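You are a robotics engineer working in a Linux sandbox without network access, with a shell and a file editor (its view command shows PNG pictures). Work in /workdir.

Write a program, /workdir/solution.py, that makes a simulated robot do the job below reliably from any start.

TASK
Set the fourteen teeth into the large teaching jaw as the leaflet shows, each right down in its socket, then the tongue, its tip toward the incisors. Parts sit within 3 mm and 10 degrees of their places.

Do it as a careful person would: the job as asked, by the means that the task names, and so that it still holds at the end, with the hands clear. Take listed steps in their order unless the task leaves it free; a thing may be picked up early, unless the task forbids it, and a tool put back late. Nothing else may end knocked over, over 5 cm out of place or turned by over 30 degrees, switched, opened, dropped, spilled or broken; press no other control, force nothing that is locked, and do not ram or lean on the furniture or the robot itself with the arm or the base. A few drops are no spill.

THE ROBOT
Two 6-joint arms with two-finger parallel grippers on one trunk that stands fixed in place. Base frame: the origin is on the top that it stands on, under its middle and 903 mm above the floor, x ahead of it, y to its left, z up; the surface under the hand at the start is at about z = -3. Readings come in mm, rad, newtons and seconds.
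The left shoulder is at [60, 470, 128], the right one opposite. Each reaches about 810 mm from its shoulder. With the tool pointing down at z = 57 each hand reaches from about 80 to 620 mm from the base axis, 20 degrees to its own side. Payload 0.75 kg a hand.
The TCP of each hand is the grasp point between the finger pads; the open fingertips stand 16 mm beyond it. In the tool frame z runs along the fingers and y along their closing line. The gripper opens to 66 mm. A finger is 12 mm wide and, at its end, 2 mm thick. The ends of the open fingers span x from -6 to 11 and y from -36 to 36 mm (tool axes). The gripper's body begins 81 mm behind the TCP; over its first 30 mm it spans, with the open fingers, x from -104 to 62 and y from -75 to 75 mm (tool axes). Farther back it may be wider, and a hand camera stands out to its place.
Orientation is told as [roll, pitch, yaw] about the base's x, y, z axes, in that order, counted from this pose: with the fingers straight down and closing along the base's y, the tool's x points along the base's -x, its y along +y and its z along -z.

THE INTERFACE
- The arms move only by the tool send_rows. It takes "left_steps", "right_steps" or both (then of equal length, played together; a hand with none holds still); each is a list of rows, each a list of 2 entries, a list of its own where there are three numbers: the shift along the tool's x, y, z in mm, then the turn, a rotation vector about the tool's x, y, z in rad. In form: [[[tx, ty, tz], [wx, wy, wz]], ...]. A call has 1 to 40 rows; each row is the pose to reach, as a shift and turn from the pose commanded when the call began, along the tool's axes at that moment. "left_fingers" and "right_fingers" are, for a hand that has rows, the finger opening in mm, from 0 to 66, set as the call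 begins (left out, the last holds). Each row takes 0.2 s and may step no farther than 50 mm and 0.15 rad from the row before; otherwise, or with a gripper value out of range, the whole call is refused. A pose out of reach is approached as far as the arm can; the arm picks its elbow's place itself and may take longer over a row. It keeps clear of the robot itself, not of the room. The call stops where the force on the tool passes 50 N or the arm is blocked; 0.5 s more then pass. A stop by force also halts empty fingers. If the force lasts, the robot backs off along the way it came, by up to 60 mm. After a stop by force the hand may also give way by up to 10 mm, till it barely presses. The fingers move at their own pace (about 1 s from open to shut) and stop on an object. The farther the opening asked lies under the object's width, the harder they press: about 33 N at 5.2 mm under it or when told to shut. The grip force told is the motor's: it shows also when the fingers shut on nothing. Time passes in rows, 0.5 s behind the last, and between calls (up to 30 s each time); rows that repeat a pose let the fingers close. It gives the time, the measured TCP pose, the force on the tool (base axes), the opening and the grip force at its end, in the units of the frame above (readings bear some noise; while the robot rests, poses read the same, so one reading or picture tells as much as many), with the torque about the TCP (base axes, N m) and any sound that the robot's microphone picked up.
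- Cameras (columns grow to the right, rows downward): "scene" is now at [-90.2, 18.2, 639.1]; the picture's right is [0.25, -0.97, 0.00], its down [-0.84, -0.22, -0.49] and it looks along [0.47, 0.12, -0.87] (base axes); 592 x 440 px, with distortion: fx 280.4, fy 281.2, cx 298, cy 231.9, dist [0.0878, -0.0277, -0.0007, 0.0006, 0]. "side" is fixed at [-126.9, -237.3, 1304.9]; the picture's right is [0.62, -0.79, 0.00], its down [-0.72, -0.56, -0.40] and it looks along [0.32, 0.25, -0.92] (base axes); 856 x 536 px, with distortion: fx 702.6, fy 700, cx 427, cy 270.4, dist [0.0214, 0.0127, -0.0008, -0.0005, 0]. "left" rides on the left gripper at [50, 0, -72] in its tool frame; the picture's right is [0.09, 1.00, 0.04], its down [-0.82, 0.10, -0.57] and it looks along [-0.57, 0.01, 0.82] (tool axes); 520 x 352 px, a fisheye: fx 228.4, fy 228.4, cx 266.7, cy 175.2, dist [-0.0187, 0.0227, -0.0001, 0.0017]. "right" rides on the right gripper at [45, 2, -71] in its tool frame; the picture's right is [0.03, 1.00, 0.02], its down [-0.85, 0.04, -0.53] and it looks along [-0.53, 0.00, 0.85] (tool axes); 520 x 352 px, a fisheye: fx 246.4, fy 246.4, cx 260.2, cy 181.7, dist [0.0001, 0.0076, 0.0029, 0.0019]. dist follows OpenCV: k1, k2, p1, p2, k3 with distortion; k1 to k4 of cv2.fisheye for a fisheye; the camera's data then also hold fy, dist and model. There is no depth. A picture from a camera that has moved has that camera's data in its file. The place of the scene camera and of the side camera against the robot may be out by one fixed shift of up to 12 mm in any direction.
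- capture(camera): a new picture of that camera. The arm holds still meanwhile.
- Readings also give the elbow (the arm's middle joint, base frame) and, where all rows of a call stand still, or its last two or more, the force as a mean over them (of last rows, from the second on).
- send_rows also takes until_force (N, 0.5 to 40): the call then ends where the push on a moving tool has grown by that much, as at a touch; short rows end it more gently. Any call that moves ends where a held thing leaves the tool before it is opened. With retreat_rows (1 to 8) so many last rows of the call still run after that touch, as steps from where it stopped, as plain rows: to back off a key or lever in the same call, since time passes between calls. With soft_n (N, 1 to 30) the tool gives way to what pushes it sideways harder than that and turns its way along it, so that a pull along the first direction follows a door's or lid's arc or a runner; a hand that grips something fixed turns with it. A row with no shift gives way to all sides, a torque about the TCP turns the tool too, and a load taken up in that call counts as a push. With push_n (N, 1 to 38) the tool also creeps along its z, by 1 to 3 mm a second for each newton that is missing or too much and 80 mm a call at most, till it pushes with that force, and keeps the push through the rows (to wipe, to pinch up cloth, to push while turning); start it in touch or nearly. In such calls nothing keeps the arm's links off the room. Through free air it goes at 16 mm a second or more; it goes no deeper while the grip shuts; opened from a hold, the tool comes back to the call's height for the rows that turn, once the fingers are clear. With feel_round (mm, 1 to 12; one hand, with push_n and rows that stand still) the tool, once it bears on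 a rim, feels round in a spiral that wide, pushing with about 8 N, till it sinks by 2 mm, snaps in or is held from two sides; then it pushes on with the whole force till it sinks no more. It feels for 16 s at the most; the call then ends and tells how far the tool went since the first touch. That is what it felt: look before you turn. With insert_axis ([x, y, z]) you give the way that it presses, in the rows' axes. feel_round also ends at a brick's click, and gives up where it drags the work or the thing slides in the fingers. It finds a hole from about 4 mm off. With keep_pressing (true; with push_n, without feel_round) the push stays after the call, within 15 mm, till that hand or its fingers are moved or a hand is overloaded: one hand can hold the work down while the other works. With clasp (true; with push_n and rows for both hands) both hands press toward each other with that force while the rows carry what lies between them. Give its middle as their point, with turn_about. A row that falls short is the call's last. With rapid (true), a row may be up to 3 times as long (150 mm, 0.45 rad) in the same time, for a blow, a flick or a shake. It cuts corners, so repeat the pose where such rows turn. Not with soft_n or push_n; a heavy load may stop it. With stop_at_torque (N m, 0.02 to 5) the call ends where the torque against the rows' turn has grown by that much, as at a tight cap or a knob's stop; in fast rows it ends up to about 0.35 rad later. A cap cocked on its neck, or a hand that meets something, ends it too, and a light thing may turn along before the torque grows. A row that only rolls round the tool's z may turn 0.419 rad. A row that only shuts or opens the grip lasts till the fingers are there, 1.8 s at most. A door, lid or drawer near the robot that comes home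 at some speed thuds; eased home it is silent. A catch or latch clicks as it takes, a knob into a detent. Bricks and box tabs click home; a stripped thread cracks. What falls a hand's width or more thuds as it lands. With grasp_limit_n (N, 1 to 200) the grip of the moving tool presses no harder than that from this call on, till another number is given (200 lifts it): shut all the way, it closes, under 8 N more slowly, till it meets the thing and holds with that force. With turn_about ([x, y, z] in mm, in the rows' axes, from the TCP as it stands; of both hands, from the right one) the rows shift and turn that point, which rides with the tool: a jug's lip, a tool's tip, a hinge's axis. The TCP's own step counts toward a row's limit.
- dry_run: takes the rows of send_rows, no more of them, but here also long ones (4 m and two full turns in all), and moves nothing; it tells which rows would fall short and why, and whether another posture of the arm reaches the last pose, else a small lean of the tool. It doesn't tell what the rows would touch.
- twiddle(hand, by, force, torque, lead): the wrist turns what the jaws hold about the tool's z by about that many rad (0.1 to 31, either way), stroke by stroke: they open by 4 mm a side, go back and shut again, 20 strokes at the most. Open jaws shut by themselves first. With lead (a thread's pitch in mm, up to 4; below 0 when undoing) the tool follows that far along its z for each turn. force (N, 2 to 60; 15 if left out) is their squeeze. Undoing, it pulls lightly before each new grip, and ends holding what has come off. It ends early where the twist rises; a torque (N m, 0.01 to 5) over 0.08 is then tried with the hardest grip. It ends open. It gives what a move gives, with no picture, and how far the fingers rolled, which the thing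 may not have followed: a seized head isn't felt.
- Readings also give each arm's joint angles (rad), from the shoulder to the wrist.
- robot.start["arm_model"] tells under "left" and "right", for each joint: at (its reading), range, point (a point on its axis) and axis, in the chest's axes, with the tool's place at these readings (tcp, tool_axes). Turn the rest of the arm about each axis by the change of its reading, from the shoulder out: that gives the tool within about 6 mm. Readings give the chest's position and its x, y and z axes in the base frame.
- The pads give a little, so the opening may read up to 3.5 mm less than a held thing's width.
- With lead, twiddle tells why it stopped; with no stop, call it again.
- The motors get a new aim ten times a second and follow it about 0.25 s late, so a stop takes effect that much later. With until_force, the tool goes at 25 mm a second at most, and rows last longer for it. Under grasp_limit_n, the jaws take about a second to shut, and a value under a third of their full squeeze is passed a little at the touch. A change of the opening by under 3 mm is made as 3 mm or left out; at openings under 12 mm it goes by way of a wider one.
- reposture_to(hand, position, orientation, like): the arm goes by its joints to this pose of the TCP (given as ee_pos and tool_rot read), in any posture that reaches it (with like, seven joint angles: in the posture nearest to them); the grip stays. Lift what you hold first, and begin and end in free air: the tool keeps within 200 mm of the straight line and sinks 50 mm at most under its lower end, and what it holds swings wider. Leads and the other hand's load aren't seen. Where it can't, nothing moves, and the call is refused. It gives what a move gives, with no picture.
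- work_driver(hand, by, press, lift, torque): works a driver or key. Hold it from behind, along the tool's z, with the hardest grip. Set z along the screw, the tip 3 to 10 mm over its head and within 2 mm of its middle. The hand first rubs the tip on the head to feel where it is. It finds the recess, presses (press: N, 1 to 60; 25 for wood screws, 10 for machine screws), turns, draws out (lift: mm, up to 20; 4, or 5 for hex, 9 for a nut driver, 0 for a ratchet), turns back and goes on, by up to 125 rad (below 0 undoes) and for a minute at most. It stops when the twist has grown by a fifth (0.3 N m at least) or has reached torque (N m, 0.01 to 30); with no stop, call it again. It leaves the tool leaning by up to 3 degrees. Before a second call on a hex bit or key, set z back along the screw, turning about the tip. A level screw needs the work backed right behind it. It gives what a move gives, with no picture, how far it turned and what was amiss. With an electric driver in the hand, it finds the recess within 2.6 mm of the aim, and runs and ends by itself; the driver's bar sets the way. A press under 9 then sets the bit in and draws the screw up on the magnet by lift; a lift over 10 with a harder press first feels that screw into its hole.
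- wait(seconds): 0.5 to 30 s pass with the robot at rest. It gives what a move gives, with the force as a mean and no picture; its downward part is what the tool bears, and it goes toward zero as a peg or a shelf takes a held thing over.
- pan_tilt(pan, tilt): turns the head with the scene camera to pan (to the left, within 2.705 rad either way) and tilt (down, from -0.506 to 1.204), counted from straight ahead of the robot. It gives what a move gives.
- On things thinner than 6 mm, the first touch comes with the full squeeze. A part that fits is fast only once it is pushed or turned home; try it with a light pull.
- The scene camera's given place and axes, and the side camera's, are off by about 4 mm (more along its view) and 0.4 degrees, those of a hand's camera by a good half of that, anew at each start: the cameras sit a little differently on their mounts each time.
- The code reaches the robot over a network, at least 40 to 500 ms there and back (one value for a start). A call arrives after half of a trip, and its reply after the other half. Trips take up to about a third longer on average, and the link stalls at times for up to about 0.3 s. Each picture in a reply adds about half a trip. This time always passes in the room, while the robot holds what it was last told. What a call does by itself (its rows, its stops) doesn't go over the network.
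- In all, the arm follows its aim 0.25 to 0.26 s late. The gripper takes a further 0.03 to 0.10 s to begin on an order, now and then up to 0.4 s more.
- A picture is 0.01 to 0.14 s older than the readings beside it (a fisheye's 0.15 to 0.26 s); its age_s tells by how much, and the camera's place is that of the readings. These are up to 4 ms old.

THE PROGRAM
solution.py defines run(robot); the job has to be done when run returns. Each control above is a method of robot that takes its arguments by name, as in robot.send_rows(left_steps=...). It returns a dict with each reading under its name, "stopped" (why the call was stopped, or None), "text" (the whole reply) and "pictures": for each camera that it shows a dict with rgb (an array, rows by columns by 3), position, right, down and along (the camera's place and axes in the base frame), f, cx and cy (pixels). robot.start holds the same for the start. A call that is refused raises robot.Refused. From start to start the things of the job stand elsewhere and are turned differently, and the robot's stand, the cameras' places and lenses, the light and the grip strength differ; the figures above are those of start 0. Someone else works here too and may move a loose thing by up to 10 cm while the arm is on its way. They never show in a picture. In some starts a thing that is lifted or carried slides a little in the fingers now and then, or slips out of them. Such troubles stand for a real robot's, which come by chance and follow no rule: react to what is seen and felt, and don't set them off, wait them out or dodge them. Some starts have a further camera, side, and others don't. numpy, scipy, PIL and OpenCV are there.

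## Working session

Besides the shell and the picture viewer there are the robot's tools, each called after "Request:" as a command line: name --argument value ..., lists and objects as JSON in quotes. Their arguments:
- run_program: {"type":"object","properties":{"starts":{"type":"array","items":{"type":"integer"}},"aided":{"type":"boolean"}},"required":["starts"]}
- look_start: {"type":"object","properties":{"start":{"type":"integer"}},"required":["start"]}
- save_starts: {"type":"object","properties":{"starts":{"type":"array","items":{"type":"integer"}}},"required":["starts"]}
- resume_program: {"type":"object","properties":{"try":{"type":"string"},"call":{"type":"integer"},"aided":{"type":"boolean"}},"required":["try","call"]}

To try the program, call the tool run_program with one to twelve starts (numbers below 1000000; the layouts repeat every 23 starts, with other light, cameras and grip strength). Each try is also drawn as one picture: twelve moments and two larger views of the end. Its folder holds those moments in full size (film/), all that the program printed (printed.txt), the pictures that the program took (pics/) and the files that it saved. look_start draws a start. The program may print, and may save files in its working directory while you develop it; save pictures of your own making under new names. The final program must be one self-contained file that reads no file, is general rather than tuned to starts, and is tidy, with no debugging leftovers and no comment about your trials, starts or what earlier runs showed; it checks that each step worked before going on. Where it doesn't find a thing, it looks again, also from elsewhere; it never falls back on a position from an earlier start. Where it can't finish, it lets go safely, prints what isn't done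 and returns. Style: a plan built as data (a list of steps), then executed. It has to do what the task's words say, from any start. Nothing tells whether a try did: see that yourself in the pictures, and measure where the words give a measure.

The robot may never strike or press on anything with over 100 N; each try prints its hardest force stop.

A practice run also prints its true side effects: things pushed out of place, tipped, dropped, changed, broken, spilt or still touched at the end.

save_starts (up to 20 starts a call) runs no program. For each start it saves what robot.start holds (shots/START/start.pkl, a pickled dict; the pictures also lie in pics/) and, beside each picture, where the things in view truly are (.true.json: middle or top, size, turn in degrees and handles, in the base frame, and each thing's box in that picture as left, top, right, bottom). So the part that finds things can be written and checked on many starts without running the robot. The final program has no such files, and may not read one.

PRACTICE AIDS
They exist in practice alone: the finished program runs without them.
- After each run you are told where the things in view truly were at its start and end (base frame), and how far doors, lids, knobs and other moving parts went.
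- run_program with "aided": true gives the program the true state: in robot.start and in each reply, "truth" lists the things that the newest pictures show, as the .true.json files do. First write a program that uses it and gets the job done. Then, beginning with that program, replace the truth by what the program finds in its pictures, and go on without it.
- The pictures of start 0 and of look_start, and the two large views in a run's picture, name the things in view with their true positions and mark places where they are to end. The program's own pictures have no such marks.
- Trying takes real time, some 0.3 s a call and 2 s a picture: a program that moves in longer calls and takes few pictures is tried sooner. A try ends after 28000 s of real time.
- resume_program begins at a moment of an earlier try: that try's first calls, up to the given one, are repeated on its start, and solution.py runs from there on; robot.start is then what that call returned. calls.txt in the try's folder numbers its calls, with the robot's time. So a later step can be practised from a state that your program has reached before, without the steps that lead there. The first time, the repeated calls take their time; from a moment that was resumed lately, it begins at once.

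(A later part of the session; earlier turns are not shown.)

Request:
run_program --starts '[0,8,14,15]' --aided true

```text
start 0: the program ran to its end; ended at 1177 s after 554 calls; force stops 0; side effects: none; picture: runs/012_start0/film.png
truly, at the start (base frame, mm): large incisor middle [257.0, 207.0, 37.0], turned -117.0 degrees; large incisor middle [304.0, -123.0, 34.0], turned -83.0 degrees; large canine middle [313.0, 261.0, 39.0], turned 149.0 degrees; large premolar middle [199.0, -148.0, 27.0], turned 130.0 degrees; large premolar middle [483.0, 166.0, 35.0], turned 102.0 degrees; large molar middle [341.0, -180.0, 32.0], turned -16.0 degrees; large molar middle [511.0, 304.0, 24.0], turned -179.0 degrees; large incisor middle [287.0, -205.0, 34.0], turned -163.0 degrees; large incisor middle [403.0, 274.0, 34.0], turned -15.0 degrees; large canine middle [268.0, -122.0, 39.0], turned 102.0 degrees; large premolar middle [214.0, 278.0, 27.0], turned -169.0 degrees; large premolar middle [189.0, 12.0, 6.0], turned 89.0 degrees; large molar middle [480.0, 259.0, 32.0], turned -2.0 degrees; large molar middle [374.0, 240.0, 32.0], turned 84.0 degrees; model tongue middle [440.0, -189.0, 31.0], turned -91.0 degrees; large teaching jaw middle [357.0, 31.0, 35.0], turned -91.0 degrees
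truly, at the end (base frame, mm): large incisor middle [299.0, 59.0, 62.0], turned 62.0 degrees; large incisor middle [298.0, 5.0, 62.0], turned 115.0 degrees; large canine middle [311.0, 76.0, 61.0], turned -134.0 degrees; large premolar middle [278.0, -64.0, 13.0], turned -29.0 degrees; large premolar middle [348.0, 99.0, 60.0], turned -158.0 degrees; large molar middle [372.0, -47.0, 61.0], turned -15.0 degrees; large molar middle [409.0, 113.0, 61.0], turned -174.0 degrees; large incisor middle [294.0, 42.0, 62.0], turned -99.0 degrees; large incisor middle [293.0, 23.0, 62.0], turned -84.0 degrees; large canine middle [321.0, -35.0, 73.0], turned -61.0 degrees; large premolar middle [328.0, 90.0, 60.0], turned -148.0 degrees; large premolar middle [346.0, -37.0, 60.0], turned -24.0 degrees; large molar middle [375.0, 108.0, 61.0], turned 13.0 degrees; large molar middle [351.0, 298.0, 17.0], turned 120.0 degrees; model tongue middle [394.0, 30.0, 46.0], turned 179.0 degrees; rumpled scrub top middle [353.0, 513.0, 41.0], its own corners (two of the hem, then the upper outer ends) [[359.0, 419.0, 1.0], [334.0, 524.0, -1.0], [480.0, 430.0, 9.0], [292.0, 445.0, -2.0]], the middle of its top edge [388.0, 623.0, 2.0], 12% lying open
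Could not set the molars
Could not set the canines
real 1278 cpu 115

start 8: the program ran to its end; ended at 1212 s after 526 calls; force stops 0; side effects: none; picture: runs/012_start8/film.png
truly, at the start (base frame, mm): large incisor middle [239.0, 92.0, 38.0], turned -101.0 degrees; large incisor middle [309.0, -246.0, 38.0], turned -77.0 degrees; large canine middle [290.0, 149.0, 40.0], turned -48.0 degrees; large premolar middle [501.0, -351.0, 28.0], turned -77.0 degrees; large premolar middle [371.0, 153.0, 35.0], turned -21.0 degrees; large molar middle [364.0, -244.0, 35.0], turned 2.0 degrees; large molar middle [294.0, 249.0, 25.0], turned -95.0 degrees; large incisor middle [313.0, -350.0, 35.0], turned -22.0 degrees; large incisor middle [343.0, 176.0, 35.0], turned 7.0 degrees; large canine middle [275.0, -236.0, 40.0], turned 42.0 degrees; large premolar middle [481.0, 167.0, 28.0], turned -89.0 degrees; large premolar middle [211.0, -204.0, 28.0], turned -135.0 degrees; large molar middle [496.0, -43.0, 10.0], turned 90.0 degrees; large molar middle [315.0, 65.0, 32.0], turned 29.0 degrees; model tongue middle [443.0, -285.0, 32.0], turned -88.0 degrees; large teaching jaw middle [348.0, -74.0, 36.0], turned -88.0 degrees
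truly, at the end (base frame, mm): large incisor middle [293.0, -102.0, 63.0], turned -64.0 degrees; large incisor middle [287.0, -85.0, 63.0], turned -81.0 degrees; large canine middle [301.0, -32.0, 61.0], turned 49.0 degrees; large premolar middle [322.0, -131.0, 60.0], turned -31.0 degrees; large premolar middle [341.0, -141.0, 60.0], turned 159.0 degrees; large molar middle [369.0, -149.0, 61.0], turned -11.0 degrees; large molar middle [362.0, 3.0, 61.0], turned 17.0 degrees; large incisor middle [286.0, -67.0, 63.0], turned 85.0 degrees; large incisor middle [290.0, -50.0, 63.0], turned -113.0 degrees; large canine middle [304.0, -118.0, 61.0], turned 135.0 degrees; large premolar middle [336.0, -7.0, 60.0], turned 26.0 degrees; large premolar middle [317.0, -18.0, 60.0], turned -145.0 degrees; large molar middle [395.0, 11.0, 61.0], turned 9.0 degrees; large molar middle [402.0, -153.0, 61.0], turned -3.0 degrees; model tongue middle [385.0, -72.0, 47.0], turned -178.0 degrees; rumpled scrub top middle [314.0, 407.0, 42.0], its own corners (two of the hem, then the upper outer ends) [[327.0, 313.0, 2.0], [295.0, 417.0, 0.0], [447.0, 332.0, 10.0], [258.0, 335.0, 0.0]], the middle of its top edge [342.0, 519.0, 3.0], 12% lying open
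real 1297 cpu 88

start 14: the program ran to its end; ended at 934 s after 459 calls; force stops 0; side effects: none; picture: runs/012_start14/film.png
truly, at the start (base frame, mm): large incisor middle [253.0, 117.0, 36.0], turned 36.0 degrees; large incisor middle [315.0, -215.0, 36.0], turned 99.0 degrees; large canine middle [321.0, 221.0, 45.0], turned -102.0 degrees; large premolar middle [215.0, -231.0, 8.0], turned 164.0 degrees; large premolar middle [387.0, 143.0, 40.0], turned -100.0 degrees; large molar middle [388.0, -199.0, 37.0], turned -81.0 degrees; large molar middle [257.0, 291.0, 13.0], turned -161.0 degrees; large incisor middle [336.0, -282.0, 39.0], turned -88.0 degrees; large incisor middle [390.0, 206.0, 36.0], turned 162.0 degrees; large canine middle [284.0, -223.0, 42.0], turned 96.0 degrees; large premolar middle [198.0, 250.0, 29.0], turned 30.0 degrees; large premolar middle [227.0, -78.0, 29.0], turned -90.0 degrees; large molar middle [456.0, 178.0, 34.0], turned 116.0 degrees; large molar middle [326.0, 170.0, 34.0], turned 32.0 degrees; model tongue middle [467.0, -240.0, 33.0], turned -88.0 degrees; large teaching jaw middle [371.0, -29.0, 37.0], turned -88.0 degrees
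truly, at the end (base frame, mm): large incisor middle [316.0, -57.0, 64.0], turned 118.0 degrees; large incisor middle [310.0, -41.0, 64.0], turned 100.0 degrees; large canine middle [324.0, 12.0, 63.0], turned -130.0 degrees; large premolar middle [366.0, -97.0, 62.0], turned -22.0 degrees; large premolar middle [341.0, 26.0, 62.0], turned -143.0 degrees; large molar middle [393.0, -104.0, 63.0], turned 168.0 degrees; large molar middle [426.0, -109.0, 63.0], turned 176.0 degrees; large incisor middle [310.0, -23.0, 64.0], turned -95.0 degrees; large incisor middle [313.0, -5.0, 64.0], turned -113.0 degrees; large canine middle [328.0, -73.0, 63.0], turned 135.0 degrees; large premolar middle [360.0, 37.0, 62.0], turned -154.0 degrees; large premolar middle [345.0, -87.0, 62.0], turned -32.0 degrees; large molar middle [386.0, 47.0, 63.0], turned -164.0 degrees; large molar middle [419.0, 55.0, 63.0], turned 8.0 degrees; model tongue middle [409.0, -27.0, 49.0], turned -177.0 degrees; rumpled scrub top middle [337.0, 452.0, 44.0], its own corners (two of the hem, then the upper outer ends) [[349.0, 358.0, 3.0], [318.0, 462.0, 2.0], [469.0, 377.0, 12.0], [280.0, 380.0, 1.0]], the middle of its top edge [364.0, 564.0, 5.0], 12% lying open
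real 989 cpu 71

start 15: the program ran to its end; ended at 1721 s after 771 calls; force stops 0; side effects: none; picture: runs/012_start15/film.png
truly, at the start (base frame, mm): large incisor middle [271.0, 68.0, 31.0], turned 40.0 degrees; large incisor middle [316.0, -263.0, 30.0], turned 171.0 degrees; large canine middle [337.0, 164.0, 32.0], turned -177.0 degrees; large premolar middle [398.0, -394.0, 20.0], turned -82.0 degrees; large premolar middle [498.0, 116.0, 20.0], turned -73.0 degrees; large molar middle [325.0, -302.0, 25.0], turned 174.0 degrees; large molar middle [209.0, -72.0, 17.0], turned 69.0 degrees; large incisor middle [299.0, -363.0, 27.0], turned 178.0 degrees; large incisor middle [381.0, 125.0, 27.0], turned -73.0 degrees; large canine middle [263.0, -262.0, 35.0], turned 131.0 degrees; large premolar middle [216.0, 97.0, 20.0], turned 148.0 degrees; large premolar middle [202.0, -234.0, -1.0], turned -26.0 degrees; large molar middle [452.0, 63.0, 30.0], turned 108.0 degrees; large molar middle [316.0, 111.0, 25.0], turned 157.0 degrees; model tongue middle [470.0, -357.0, 21.0], turned 78.0 degrees; rumpled scrub top middle [365.0, 383.0, 35.0], its own corners (two of the hem, then the upper outer ends) [[371.0, 289.0, -5.0], [346.0, 394.0, -7.0], [492.0, 299.0, 4.0], [303.0, 315.0, -7.0]], the middle of its top edge [400.0, 492.0, -4.0], 12% lying open
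truly, at the end (base frame, mm): large incisor middle [306.0, -106.0, 54.0], turned 96.0 degrees; large incisor middle [310.0, -122.0, 54.0], turned 115.0 degrees; large canine middle [323.0, -56.0, 52.0], turned 42.0 degrees; large premolar middle [336.0, -152.0, 51.0], turned 145.0 degrees; large premolar middle [359.0, -33.0, 51.0], turned -159.0 degrees; large molar middle [412.0, -179.0, 52.0], turned 171.0 degrees; large molar middle [381.0, -172.0, 52.0], turned -14.0 degrees; large incisor middle [306.0, -88.0, 54.0], turned -100.0 degrees; large incisor middle [311.0, -71.0, 54.0], turned -118.0 degrees; large canine middle [320.0, -138.0, 52.0], turned 131.0 degrees; large premolar middle [340.0, -43.0, 51.0], turned -149.0 degrees; large premolar middle [355.0, -163.0, 51.0], turned 153.0 degrees; large molar middle [417.0, -21.0, 52.0], turned -177.0 degrees; large molar middle [385.0, -26.0, 52.0], turned 13.0 degrees; model tongue middle [402.0, -99.0, 39.0], turned 178.0 degrees; rumpled scrub top middle [365.0, 383.0, 35.0], its own corners (two of the hem, then the upper outer ends) [[371.0, 289.0, -5.0], [346.0, 394.0, -7.0], [492.0, 299.0, 4.0], [303.0, 315.0, -7.0]], the middle of its top edge [400.0, 492.0, -4.0], 12% lying open
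real 1840 cpu 150
```

```bash
cd /workdir; cat > dev/brief.py <<'E'
"""brief.py run_dir [all]: one line for each move"""
import sys,re
for d in [a for a in sys.argv[1:] if a!='all']:
    L=open(d+'/notes.txt').read().splitlines(); print('#####',d); blocks=[[]]
    for l in L:
        if ' == ' in l: blocks.append([])
        blocks[-1].append(l)
    old=set()
    for b in blocks:
        out=[]; odd=False
        for l in b:
            w=l.split(); k=w[1]
            if k=='==': out.append(re.sub(r' y \[.*?\]','',l)); odd|=float(w[-1])>7.5
            elif k=='stock':
                P=re.findall(r'\w+\(.*?\)',l); key=lambda p:(p[:3],[float(x) for x in p[4:].split()[:3]])
                near=lambda p,S:any(key(p)[0]==key(q)[0] and max(abs(a-b) for a,b in zip(key(p)[1],key(q)[1]))<3 for q in S)
                out.append(f'\n     {w[0]} stock v{w[2]} n{w[3]} '+' '.join(p for p in P if (old and not near(p,old) and not (66<key(p)[1][2]<76 and int(p.split()[3][1:])<5)) or (not old and (int(p.split()[3][1:])>4 or float(p.split()[4][1:-1])<.66)))); old=set(P); odd=True
            elif k=='confirm':
                if not any('FAILED' in o for o in out) and b is not blocks[0]: out.append(f'c{w[4]}/{w[5]}'+(f'~{w[6]}' if float(w[6])>1.5 else '')); odd|=float(w[4])<.55 or float(w[6])>2
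                elif (float(w[4])<=.4 or float(w[6])>3.2) and int(w[5])>=20: out.append(f'gone:{w[2][:3]}{w[4]}/{w[5]}~{w[6]}')
            elif k=='track':
                v=[float(x) for x in re.findall(r'-?[\d.]+',l.split('[')[1])]; big=max(map(abs,v[:3]))>2 or max(map(abs,v[3:]))>5
                out.append(f't{w[2]}'+('['+l.split('[')[1] if big else '')); odd|=big or float(w[2])<.55
            elif k=='closed': e=float(w[3])+1.3-float(w[4]); out.append(f'w{e:.1f}/{w[2]}'); odd|=abs(e)>1.5 or float(w[2])>2.5
            elif k=='pressed': last=l.split('pressed ')[1]
            elif k=='left':
                v=[float(x) for x in re.findall(r'-?[\d.]+',l.split('[')[1])]; big=max(map(abs,v[:3]))>1.5 or max(map(abs,v[3:]))>4
                if big: out.append('p'+last+' L['+l.split('[')[1]); odd=True
            else: out.append(l); odd=True
        if odd or 'all' in sys.argv: print(' '.join(out))
E
python3 dev/brief.py runs/012_start0 all; python3 dev/brief.py runs/012_start{8,14,15}
```

```text
##### runs/012_start0

     41 stock v16 n15 pre(22 -180 3 t82 m0.75)
41 == mol(-205 13 40 t1 m0.86) left tilt 10.00 to [-75.6 17.6 28.7|0 0 -76] 2.58 c0.02/68 43 FAILED 
     52 stock v4 n15 mol(-247 -6 15 t76 m0.72)
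52 == mol(206 -11 40 t1 m0.82) right tilt 10.00 to [75.6 17.6 28.7|0 0 76] 2.67 c0.82/71 c0.76/82 w0.3/1.30 t0.75 t0.65 c0.73/107
76 == mol(-226 116 41 t1 m0.81) left tilt 10.00 to [-75.6 17.6 28.7|0 0 104] 2.65 c0.94/69 c0.64/81 w0.2/0.85 t0.67 t0.67 c0.77/102
96 == mol(-270 146 33 t1 m0.75) left tilt 10.00 to [-81.7 50.4 28.7|0 0 -83] 2.60 c0.81/69 c0.70/79 w0.2/2.01 t0.73 t0.58 t0.61[-1.8 -0.3 -3.4|1 17 -1] c0.68/91
123 == pre(-239 -145 38 t1 m0.68) left tilt 10.00 to [-56.5 -28.4 25.2|0 0 123] 2.65 c0.85/59 c0.81/80 w0.3/1.64 t0.74 t0.70 c0.84/79
142 == pre(178 -151 38 t0 m0.79) right tilt 10.00 to [56.5 -28.4 25.2|-0 -0 -123] 2.72 c0.88/64 c0.71/86 w0.1/0.35 t0.76 t0.69 c0.81/89
167 == pre(-135 121 45 t1 m0.78) left tilt 10.00 to [-66.9 -8.8 25.2|0 0 114] 2.82 c0.85/60 c0.72/81 w0.1/1.15 t0.63 t0.56 t0.65 c0.92/44
189 == pre(22 -180 3 t82 m0.75) right tilt 90.00 to [269.7 -190.8 -2.2|62 -65 -73] 20.25 c0.70/109 c0.58/108 w0.4/1.70 t0.68 t0.71 c0.69/187~1.57
219 == pre(224 -189 3 t81 m0.75) right tilt 50.00 to [250.5 -101.1 3.0|0 0 120] 10.79 c0.69/96 c0.64/108 w0.3/0.43 t0.42[0.2 0.0 -2.7|-2 0 -1] t0.53[-0.1 -5.4 -2.8|4 0 -1] t0.50[0.0 -0.2 -3.2|-6 0 -1] t0.57 c0.00/113 245 FAILED 
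     254 stock v4 n15 pre(254 -202 2 t82 m0.75)
254 == pre(254 -202 2 t82 m0.75) right tilt 50.00 to [66.9 -8.8 25.2|-0 -0 -114] 7.11 c0.70/98 c0.59/106 w0.3/0.82 t0.49[0.3 -1.2 -2.3|1 7 0] t0.51[-2.8 -0.1 0.9|-1 -3 0] t0.43 t0.43[0.2 -0.5 -4.6|2 65 -1] t0.34 t0.45[-3.3 1.0 2.5|-0 -34 1] t0.59 t0.59 c0.84/46
292 == can(-224 -47 52 t0 m0.70) left tilt -0.00 to [-42.4 -45.4 20.8|0 0 138] 3.47 c0.90/44 c0.73/72 w0.2/1.09 t0.74 t0.67 c0.89/37
321 == can(151 -83 52 t0 m0.76) right tilt -0.00 to [42.4 -45.4 20.8|-0 -0 -138] 3.90 c0.65/47 c0.58/79 w0.2/2.09 t0.78 t0.75[-0.4 0.1 0.0|-1 -7 0] c0.17/51~5.32 346 FAILED gone:pre0.06/81~0.21 
     355 stock v4 n15 pre(87 -88 10 t81 m0.76) can(82 -26 69 t81 m0.66)
355 == inc(-239 41 44 t0 m0.74) left tilt -0.00 to [9.0 -61.7 27.7|0 0 9] 2.95 c0.85/37 c0.70/59 w-0.0/0.72 t0.78 t0.77 c0.68/49
377 == inc(-170 -101 46 t1 m0.74) left tilt -0.00 to [-26.1 -56.6 27.7|0 0 155] 3.20 c0.74/33 c0.57/54 w0.9/0.55 t0.59 t0.68[-6.8 0.7 3.0|2 -55 1] 387 replanned [-26.1 -56.6 27.7|0 0 155] t0.62 t0.61 c0.00/49 401 FAILED 
     411 stock v4 n15 inc(54 -168 0 t85 m0.72)
411 == inc(151 -48 43 t1 m0.75) right tilt -0.00 to [26.1 -56.6 27.7|0 0 25] 3.44 c0.89/44 c0.82/65 w0.1/0.95 t0.61 t0.88 c0.87/44
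435 == inc(232 -63 44 t2 m0.70) right tilt 10.00 to [-9.0 -61.7 27.7|0 0 -9] 3.62 c0.84/50 c0.61/82 w-0.1/0.62 t0.78 t0.70 c0.83/49
458 == inc(54 -168 0 t85 m0.72) left tilt 70.00 to [-170.2 -101.1 3.0|0 0 120] 13.62 c0.85/82 c0.79/110 w0.1/2.38 t0.71 t0.72 c0.86/108~3.84 p[4.3 -1.2 1.7|-0 -1 0] 11.70 L[2.3 -1.4 2.8|3 4 2]
479 == inc(-170 -98 50 t5 m0.72) left tilt -0.00 to [-26.1 -56.6 27.7|0 0 155] 3.10 c0.95/34 c0.74/58 w-0.1/1.42 t0.59 t0.66[-6.4 -0.1 -2.7|1 -42 0] 488 replanned [-170.2 -101.1 3.0|0 0 -30] t0.58 t0.87[6.3 1.1 -2.7|-2 42 1] t0.60 t0.73[-2.0 -0.2 3.3|-0 -3 -0] c0.81/68
502 == inc(-170 -101 48 t1 m0.72) left tilt -0.00 to [-26.1 -56.6 27.7|0 0 -25] 3.19 c0.93/34 c0.80/54 w0.1/0.63 t0.75 t0.84 c0.86/25
521 == ton(212 86 31 t1 m0.73) right tilt 30.00 to [0.0 38.4 17.7|0 0 -90] 4.59 c0.77/52 c0.65/56 w-0.5/2.61 t0.57 t0.57 t0.62 c0.76/121
##### runs/012_start8

     41 stock v16 n15 mol(-24 163 5 t78 m0.71)
64 == mol(-140 -26 40 t0 m0.83) right tilt 20.00 to [81.7 50.4 28.7|0 0 83] 2.91 c0.84/74 c0.74/90 w0.1/3.47 t0.71 t0.62 c0.68/93
115 == mol(-24 163 5 t78 m0.71) right tilt -90.00 to [89.0 -192.7 -1.7|53 -64 -75] 21.32 c0.67/109 c0.67/117 w0.0/2.97 t0.62 t0.65 c0.78/167~3.21 p[-0.0 -0.2 -0.2|-0 -0 -0] 11.60 L[1.9 -2.6 -0.1|1 1 -9]
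141 == mol(50 -191 6 t77 m0.71) right tilt 40.00 to [170.2 9.9 3.0|-0 -0 -90] 9.93 c0.76/111 c0.69/129 w-0.2/0.31 t0.53 t0.57[-0.2 -4.1 -2.7|-46 -4 1] t0.64 c0.00/119 163 FAILED 
     172 stock v4 n15 mol(218 -15 16 t75 m0.78)
172 == mol(218 -15 16 t75 m0.78) right tilt 40.00 to [-81.7 50.4 28.7|0 0 97] 9.45 c0.84/82 c0.77/100 w0.0/1.19 t0.61 t0.42[0.2 -0.2 -1.0|-1 -9 -0] t0.44[5.4 -0.6 -2.7|1 7 0] c0.68/79
263 == pre(-225 33 45 t0 m0.81) left tilt 10.00 to [-170.2 23.3 3.0|0 0 -60] 9.32 c0.90/57 c0.83/80 w0.2/0.98 t0.79 t0.84 c0.90/96~6.02 284 FAILED 
     293 stock v4 n15 pre(-170 24 54 t0 m0.81)
293 == pre(-170 24 54 t0 m0.81) right tilt 30.00 to [66.9 -8.8 25.2|-0 -0 -114] 4.67 c0.89/67 c0.68/85 w0.2/1.52 t0.52 t0.53[-1.1 -0.2 -0.2|1 -6 0] t0.59 t0.59 c0.69/47
403 == inc(-170 -101 46 t0 m0.75) left tilt 10.00 to [-26.1 -56.6 27.7|0 0 155] 3.77 c0.89/37 c0.70/59 w0.2/0.60 t0.59[0.4 -1.0 0.3|1 -8 0] t0.69[3.9 -0.5 -0.3|-2 26 1] 413 replanned [-26.1 -56.6 27.7|0 0 -25] t0.49[-0.2 -0.7 0.5|6 -2 0] t0.60[-0.5 -0.2 7.3|3 -21 0] 416 replanned [-170.2 -101.1 3.0|0 0 120] t0.70 t0.75 t0.73 t0.69 c0.87/75~3.83 p[2.6 0.0 4.7|-0 -0 0] 20.70 L[-2.6 0.6 2.7|-1 -5 2]
441 == inc(-169 -104 50 t5 m0.75) right tilt 10.00 to [26.1 -56.6 27.7|-0 -0 -155] 3.70 c0.89/36 c0.84/64 w0.1/1.71 t0.67[-0.6 -0.3 0.1|-1 7 0] t0.51 t0.64[1.1 0.0 -0.1|1 -7 -0] c0.95/25
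471 == inc(-249 6 44 t0 m0.77) left tilt 10.00 to [-26.1 -56.6 27.7|0 0 -25] 3.86 c0.78/44 c0.75/73 w0.1/1.17 t0.62[-0.7 0.0 -0.3|-0 9 -0] t0.50 t0.66[5.8 0.3 -4.0|-2 -6 1] c0.94/25
##### runs/012_start14

     41 stock v16 n15 pre(191 -180 3 t81 m0.77) mol(-336 -99 8 t75 m0.71)
108 == mol(-336 -99 8 t75 m0.71) left tilt -90.00 to [-208.8 -185.8 -0.6|91 23 111] 19.10 c0.73/92 c0.62/101 w-0.1/1.90 t0.61 t0.65 c0.76/169~3.22 p[-0.0 -0.8 0.5|-0 -0 -0] 12.70 L[0.3 -1.8 -2.7|0 1 -1]
131 == mol(-172 -189 8 t76 m0.71) right tilt -40.00 to [170.2 9.9 3.0|0 0 0] 11.35 c0.90/72~3.59 134 FAILED 
     145 stock v4 n15 mol(-172 -189 8 t75 m0.76)
145 == mol(-172 -189 8 t75 m0.76) right tilt -40.00 to [170.2 9.9 3.0|0 0 0] 12.07 c0.91/72 c0.72/66 w-0.3/1.01 t0.88 t0.88 c0.94/126
269 == pre(191 -180 3 t81 m0.77) right tilt 50.00 to [66.9 -8.8 25.2|0 0 66] 6.99 c0.67/102 c0.58/107 w0.3/0.78 t0.54[0.3 0.0 -3.0|0 -3 -0] t0.54[0.3 0.0 -3.0|0 -3 -0] t0.45[-0.4 -0.3 2.3|1 6 -0] t0.45[2.2 -0.6 4.3|2 14 0] c0.74/32
344 == inc(182 -64 44 t0 m0.80) right tilt 10.00 to [9.0 -61.7 27.7|0 0 9] 3.08 c0.75/55 c0.73/86 w0.1/1.21 t0.41 t0.46[0.5 -4.0 6.1|4 1 -0] t0.61 c0.93/62
##### runs/012_start15

     41 stock v16 n15 pre(143 -180 3 t79 m0.79)
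86 == mol(-216 -56 41 t0 m0.84) left tilt 20.00 to [-75.6 17.6 28.7|0 0 104] 3.47 c0.82/80 c0.49/96 w-0.1/0.54 t0.56 t0.56 t0.46 t0.53[0.3 -2.1 -3.3|-60 -1 -1] t0.55 t0.62[-0.5 -0.2 1.2|36 1 1] 105 replanned [-170.2 -38.9 3.0|0 0 0] t0.49[0.1 0.0 1.5|8 -8 0] t0.60[-0.0 0.9 4.3|23 -1 1] t0.60 c0.88/111
118 == mol(-170 -39 43 t0 m0.84) right tilt 20.00 to [-75.6 17.6 28.7|0 0 -76] 3.06 c0.84/62 c0.74/68 w0.1/2.87 t0.58 t0.60[-2.8 0.5 -0.2|0 -0 -0] t0.68 c0.77/98
144 == mol(-170 85 46 t0 m0.85) left tilt 30.00 to [-81.7 50.4 28.7|0 0 -83] 3.71 c0.49/65 c0.50/74 w1.1/1.00 t0.57 t0.57 t0.62 c0.57/86
211 == pre(143 -180 3 t79 m0.79) right tilt 40.00 to [66.9 -8.8 25.2|0 0 66] 7.29 c0.70/79 c0.64/100 w0.3/1.12 t0.60 t0.60 t0.55 t0.57[3.3 -0.4 -3.3|1 4 0] c0.89/25
236 == pre(-226 132 38 t1 m0.71) left tilt 10.00 to [-170.2 23.3 3.0|0 0 -30] 9.22 c0.87/58 c0.75/82 w0.1/2.83 t0.59 t0.61[2.1 0.9 -0.1|1 1 -0] t0.77 c0.88/96~3.83 p[0.7 0.9 3.0|0 -0 0] 11.80 L[0.6 0.1 3.8|0 1 -1]
258 == pre(-170 23 52 t1 m0.71) right tilt 20.00 to [-66.9 -8.8 25.2|0 0 -66] 3.51 c0.93/54 c0.84/75 w0.2/6.14 t0.48 t0.65[-3.2 1.1 -2.6|-2 1 -0] t0.55 t0.62[7.3 -0.9 5.3|1 4 -1] c0.80/39
299 == can(-271 -36 52 t0 m0.78) right tilt 40.00 to [170.2 -101.1 3.0|0 0 -60] 11.54 c0.84/68 c0.78/88 w-0.4/2.08 t0.74 t0.79 c0.05/92 323 FAILED 
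     332 stock v4 n15 can(226 -98 10 t82 m0.81)
332 == can(226 -98 10 t82 m0.81) right tilt 120.00 to [149.7 -191.4 -3.8|-118 5 136] 28.67 c0.85/84 c0.83/80 w0.2/0.75 t0.77 t0.79 c0.84/162
353 == can(97 -188 3 t83 m0.81) right tilt 50.00 to [170.2 -101.1 3.0|0 0 30] 12.05 c0.88/88 c0.82/109 w0.2/2.35 t0.66[-0.4 -2.8 -1.2|2 -2 0] t0.66 c0.09/91~1.82 372 FAILED 
     381 stock v4 n15 can(213 -92 9 t117 m0.80)
381 == can(213 -92 9 t117 m0.80) right tilt 100.00 to [142.8 -171.0 -3.8|96 30 -107] 23.19 c0.85/81 c0.85/97 w0.3/2.35 t0.77 t0.82 c0.87/169~3.81 p[7.3 1.5 2.7|0 -1 -1] 14.20 L[2.8 -1.2 2.3|1 0 3]
402 == can(100 -205 1 t82 m0.80) right tilt 50.00 to [170.2 -101.1 3.0|0 0 60] 15.58 c0.90/90 c0.85/109 w-0.2/1.33 t0.62 t0.64 c0.05/111 430 FAILED 
     439 stock v4 n15 can(199 -73 9 t83 m0.79)
439 == can(199 -73 9 t83 m0.79) right tilt 60.00 to [170.2 -101.1 3.0|0 0 -60] 13.71 c0.85/75 c0.78/111 w-0.5/1.21 t0.69 t0.67 c0.07/99 461 FAILED 
     470 stock v4 n15 can(208 -102 10 t83 m0.83)
470 == can(208 -102 10 t83 m0.83) right tilt 70.00 to [170.2 -101.1 3.0|0 0 150] 13.87 c0.83/93 c0.84/113 w-0.5/1.21 t0.56 t0.60[-1.8 -2.2 0.5|13 -7 -0] 479 replanned [209.7 -190.0 -3.7|63 -63 -73] t0.79 t0.83 c0.85/169~3.34 p[-2.1 5.5 2.4|1 1 -0] 13.90 L[1.7 -2.9 -0.4|2 2 -1]
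490 == can(158 -192 1 t84 m0.83) right tilt 50.00 to [170.2 -101.1 3.0|0 0 120] 12.78 c0.86/86 c0.83/108 w-0.4/1.01 t0.78 t0.72 c0.02/92 511 FAILED 
     520 stock v4 n15 can(218 -89 9 t111 m0.81)
520 == can(218 -89 9 t111 m0.81) right tilt 100.00 to [29.7 -189.8 -3.4|33 -77 -37] 24.02 c0.88/89 c0.81/101 w1.3/2.15 t0.15 t0.65[-1.9 -0.7 1.3|14 -6 1] 535 replanned [-81.3 -169.3 -3.4|90 1 73] t0.67[-1.8 -1.3 -2.4|0 2 -0] t0.69 c0.63/165~3.37 p[3.3 -6.6 2.6|-1 -0 -0] 13.50 L[-1.0 -2.9 1.3|1 1 -2]
545 == can(-42 -206 1 t82 m0.81) right tilt 50.00 to [170.2 -101.1 3.0|0 0 180] 13.35 c0.62/88 c0.57/108 w0.5/3.26 t0.67 t0.68 c0.06/112~2.68 572 FAILED 
     581 stock v4 n15 can(214 -85 8 t115 m0.84)
581 == can(214 -85 8 t115 m0.84) right tilt 100.00 to [145.5 -174.7 -3.6|67 -50 -37] 23.24 c0.88/89 c0.84/102 w-0.5/0.65 t0.76 t0.74 c0.81/174~4.84 600 FAILED 
     609 stock v4 n15 can(101 -205 1 t83 m0.81)
609 == can(101 -205 1 t83 m0.81) right tilt -40.00 to [170.2 -101.1 3.0|0 0 90] 13.70 c0.87/59 c0.63/48 w-0.4/1.76 t0.80 t0.77 c0.94/64
694 == inc(-170 -101 48 t0 m0.77) right tilt -10.00 to [9.0 -61.7 27.7|-0 -0 -171] 3.94 c0.89/25 c0.70/41 w0.2/3.85 t0.74 t0.62 c0.96/22
718 == inc(-231 10 44 t0 m0.78) left tilt -20.00 to [-26.1 -56.6 27.7|0 0 155] 8.21 c0.93/31 c0.74/49 w0.2/0.51 t0.76 t0.56[0.9 -2.3 0.3|2 2 -1] t0.74[-0.4 -0.8 -4.6|1 -2 -0] c0.93/37
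```

```bash
cd /workdir && ls && wc -l src/*.py && ls dev runs | head -100
```

```text
dev
pics
runs
shots
solution.py
src
start0
summ.py
v
  144 src/a_geometry.py
  100 src/b_camera.py
  267 src/c_kit.py
   79 src/d_gripper.py
   62 src/e_parts.py
  293 src/f_seeing.py
  146 src/g_motion.py
  209 src/h_bench.py
  174 src/i_planner.py
  194 src/j_job.py
 1668 total
dev:
bb.py
brief.py
cam.py
ex1.py
ex2.py
ex3.py
ex4.py
exbase.py
fake.py
kin.py
kit0.py
log.py
mk.py
mont.py
plot.py
rp.py
t1.py
t10.py
t11.py
t12.py
t13.py
t14.py
t15.py
t16.py
t17.py
t18.py
t19.py
t2.py
t20.py
t21.py
t22.py
t3.py
t4.py
t5.py
t6.py
t7.py
t8.py
t9.py
track.py
truth.py
x1.py
x2.py
x3.py

runs:
003_start2
004_start15
005_start15
006_start15
008_start15
009_start0
009_start12
009_start14
009_start16
009_start19
009_start8
010_start0
010_start12
010_start19
011_start0
012_start0
012_start14
012_start15
012_start8
```

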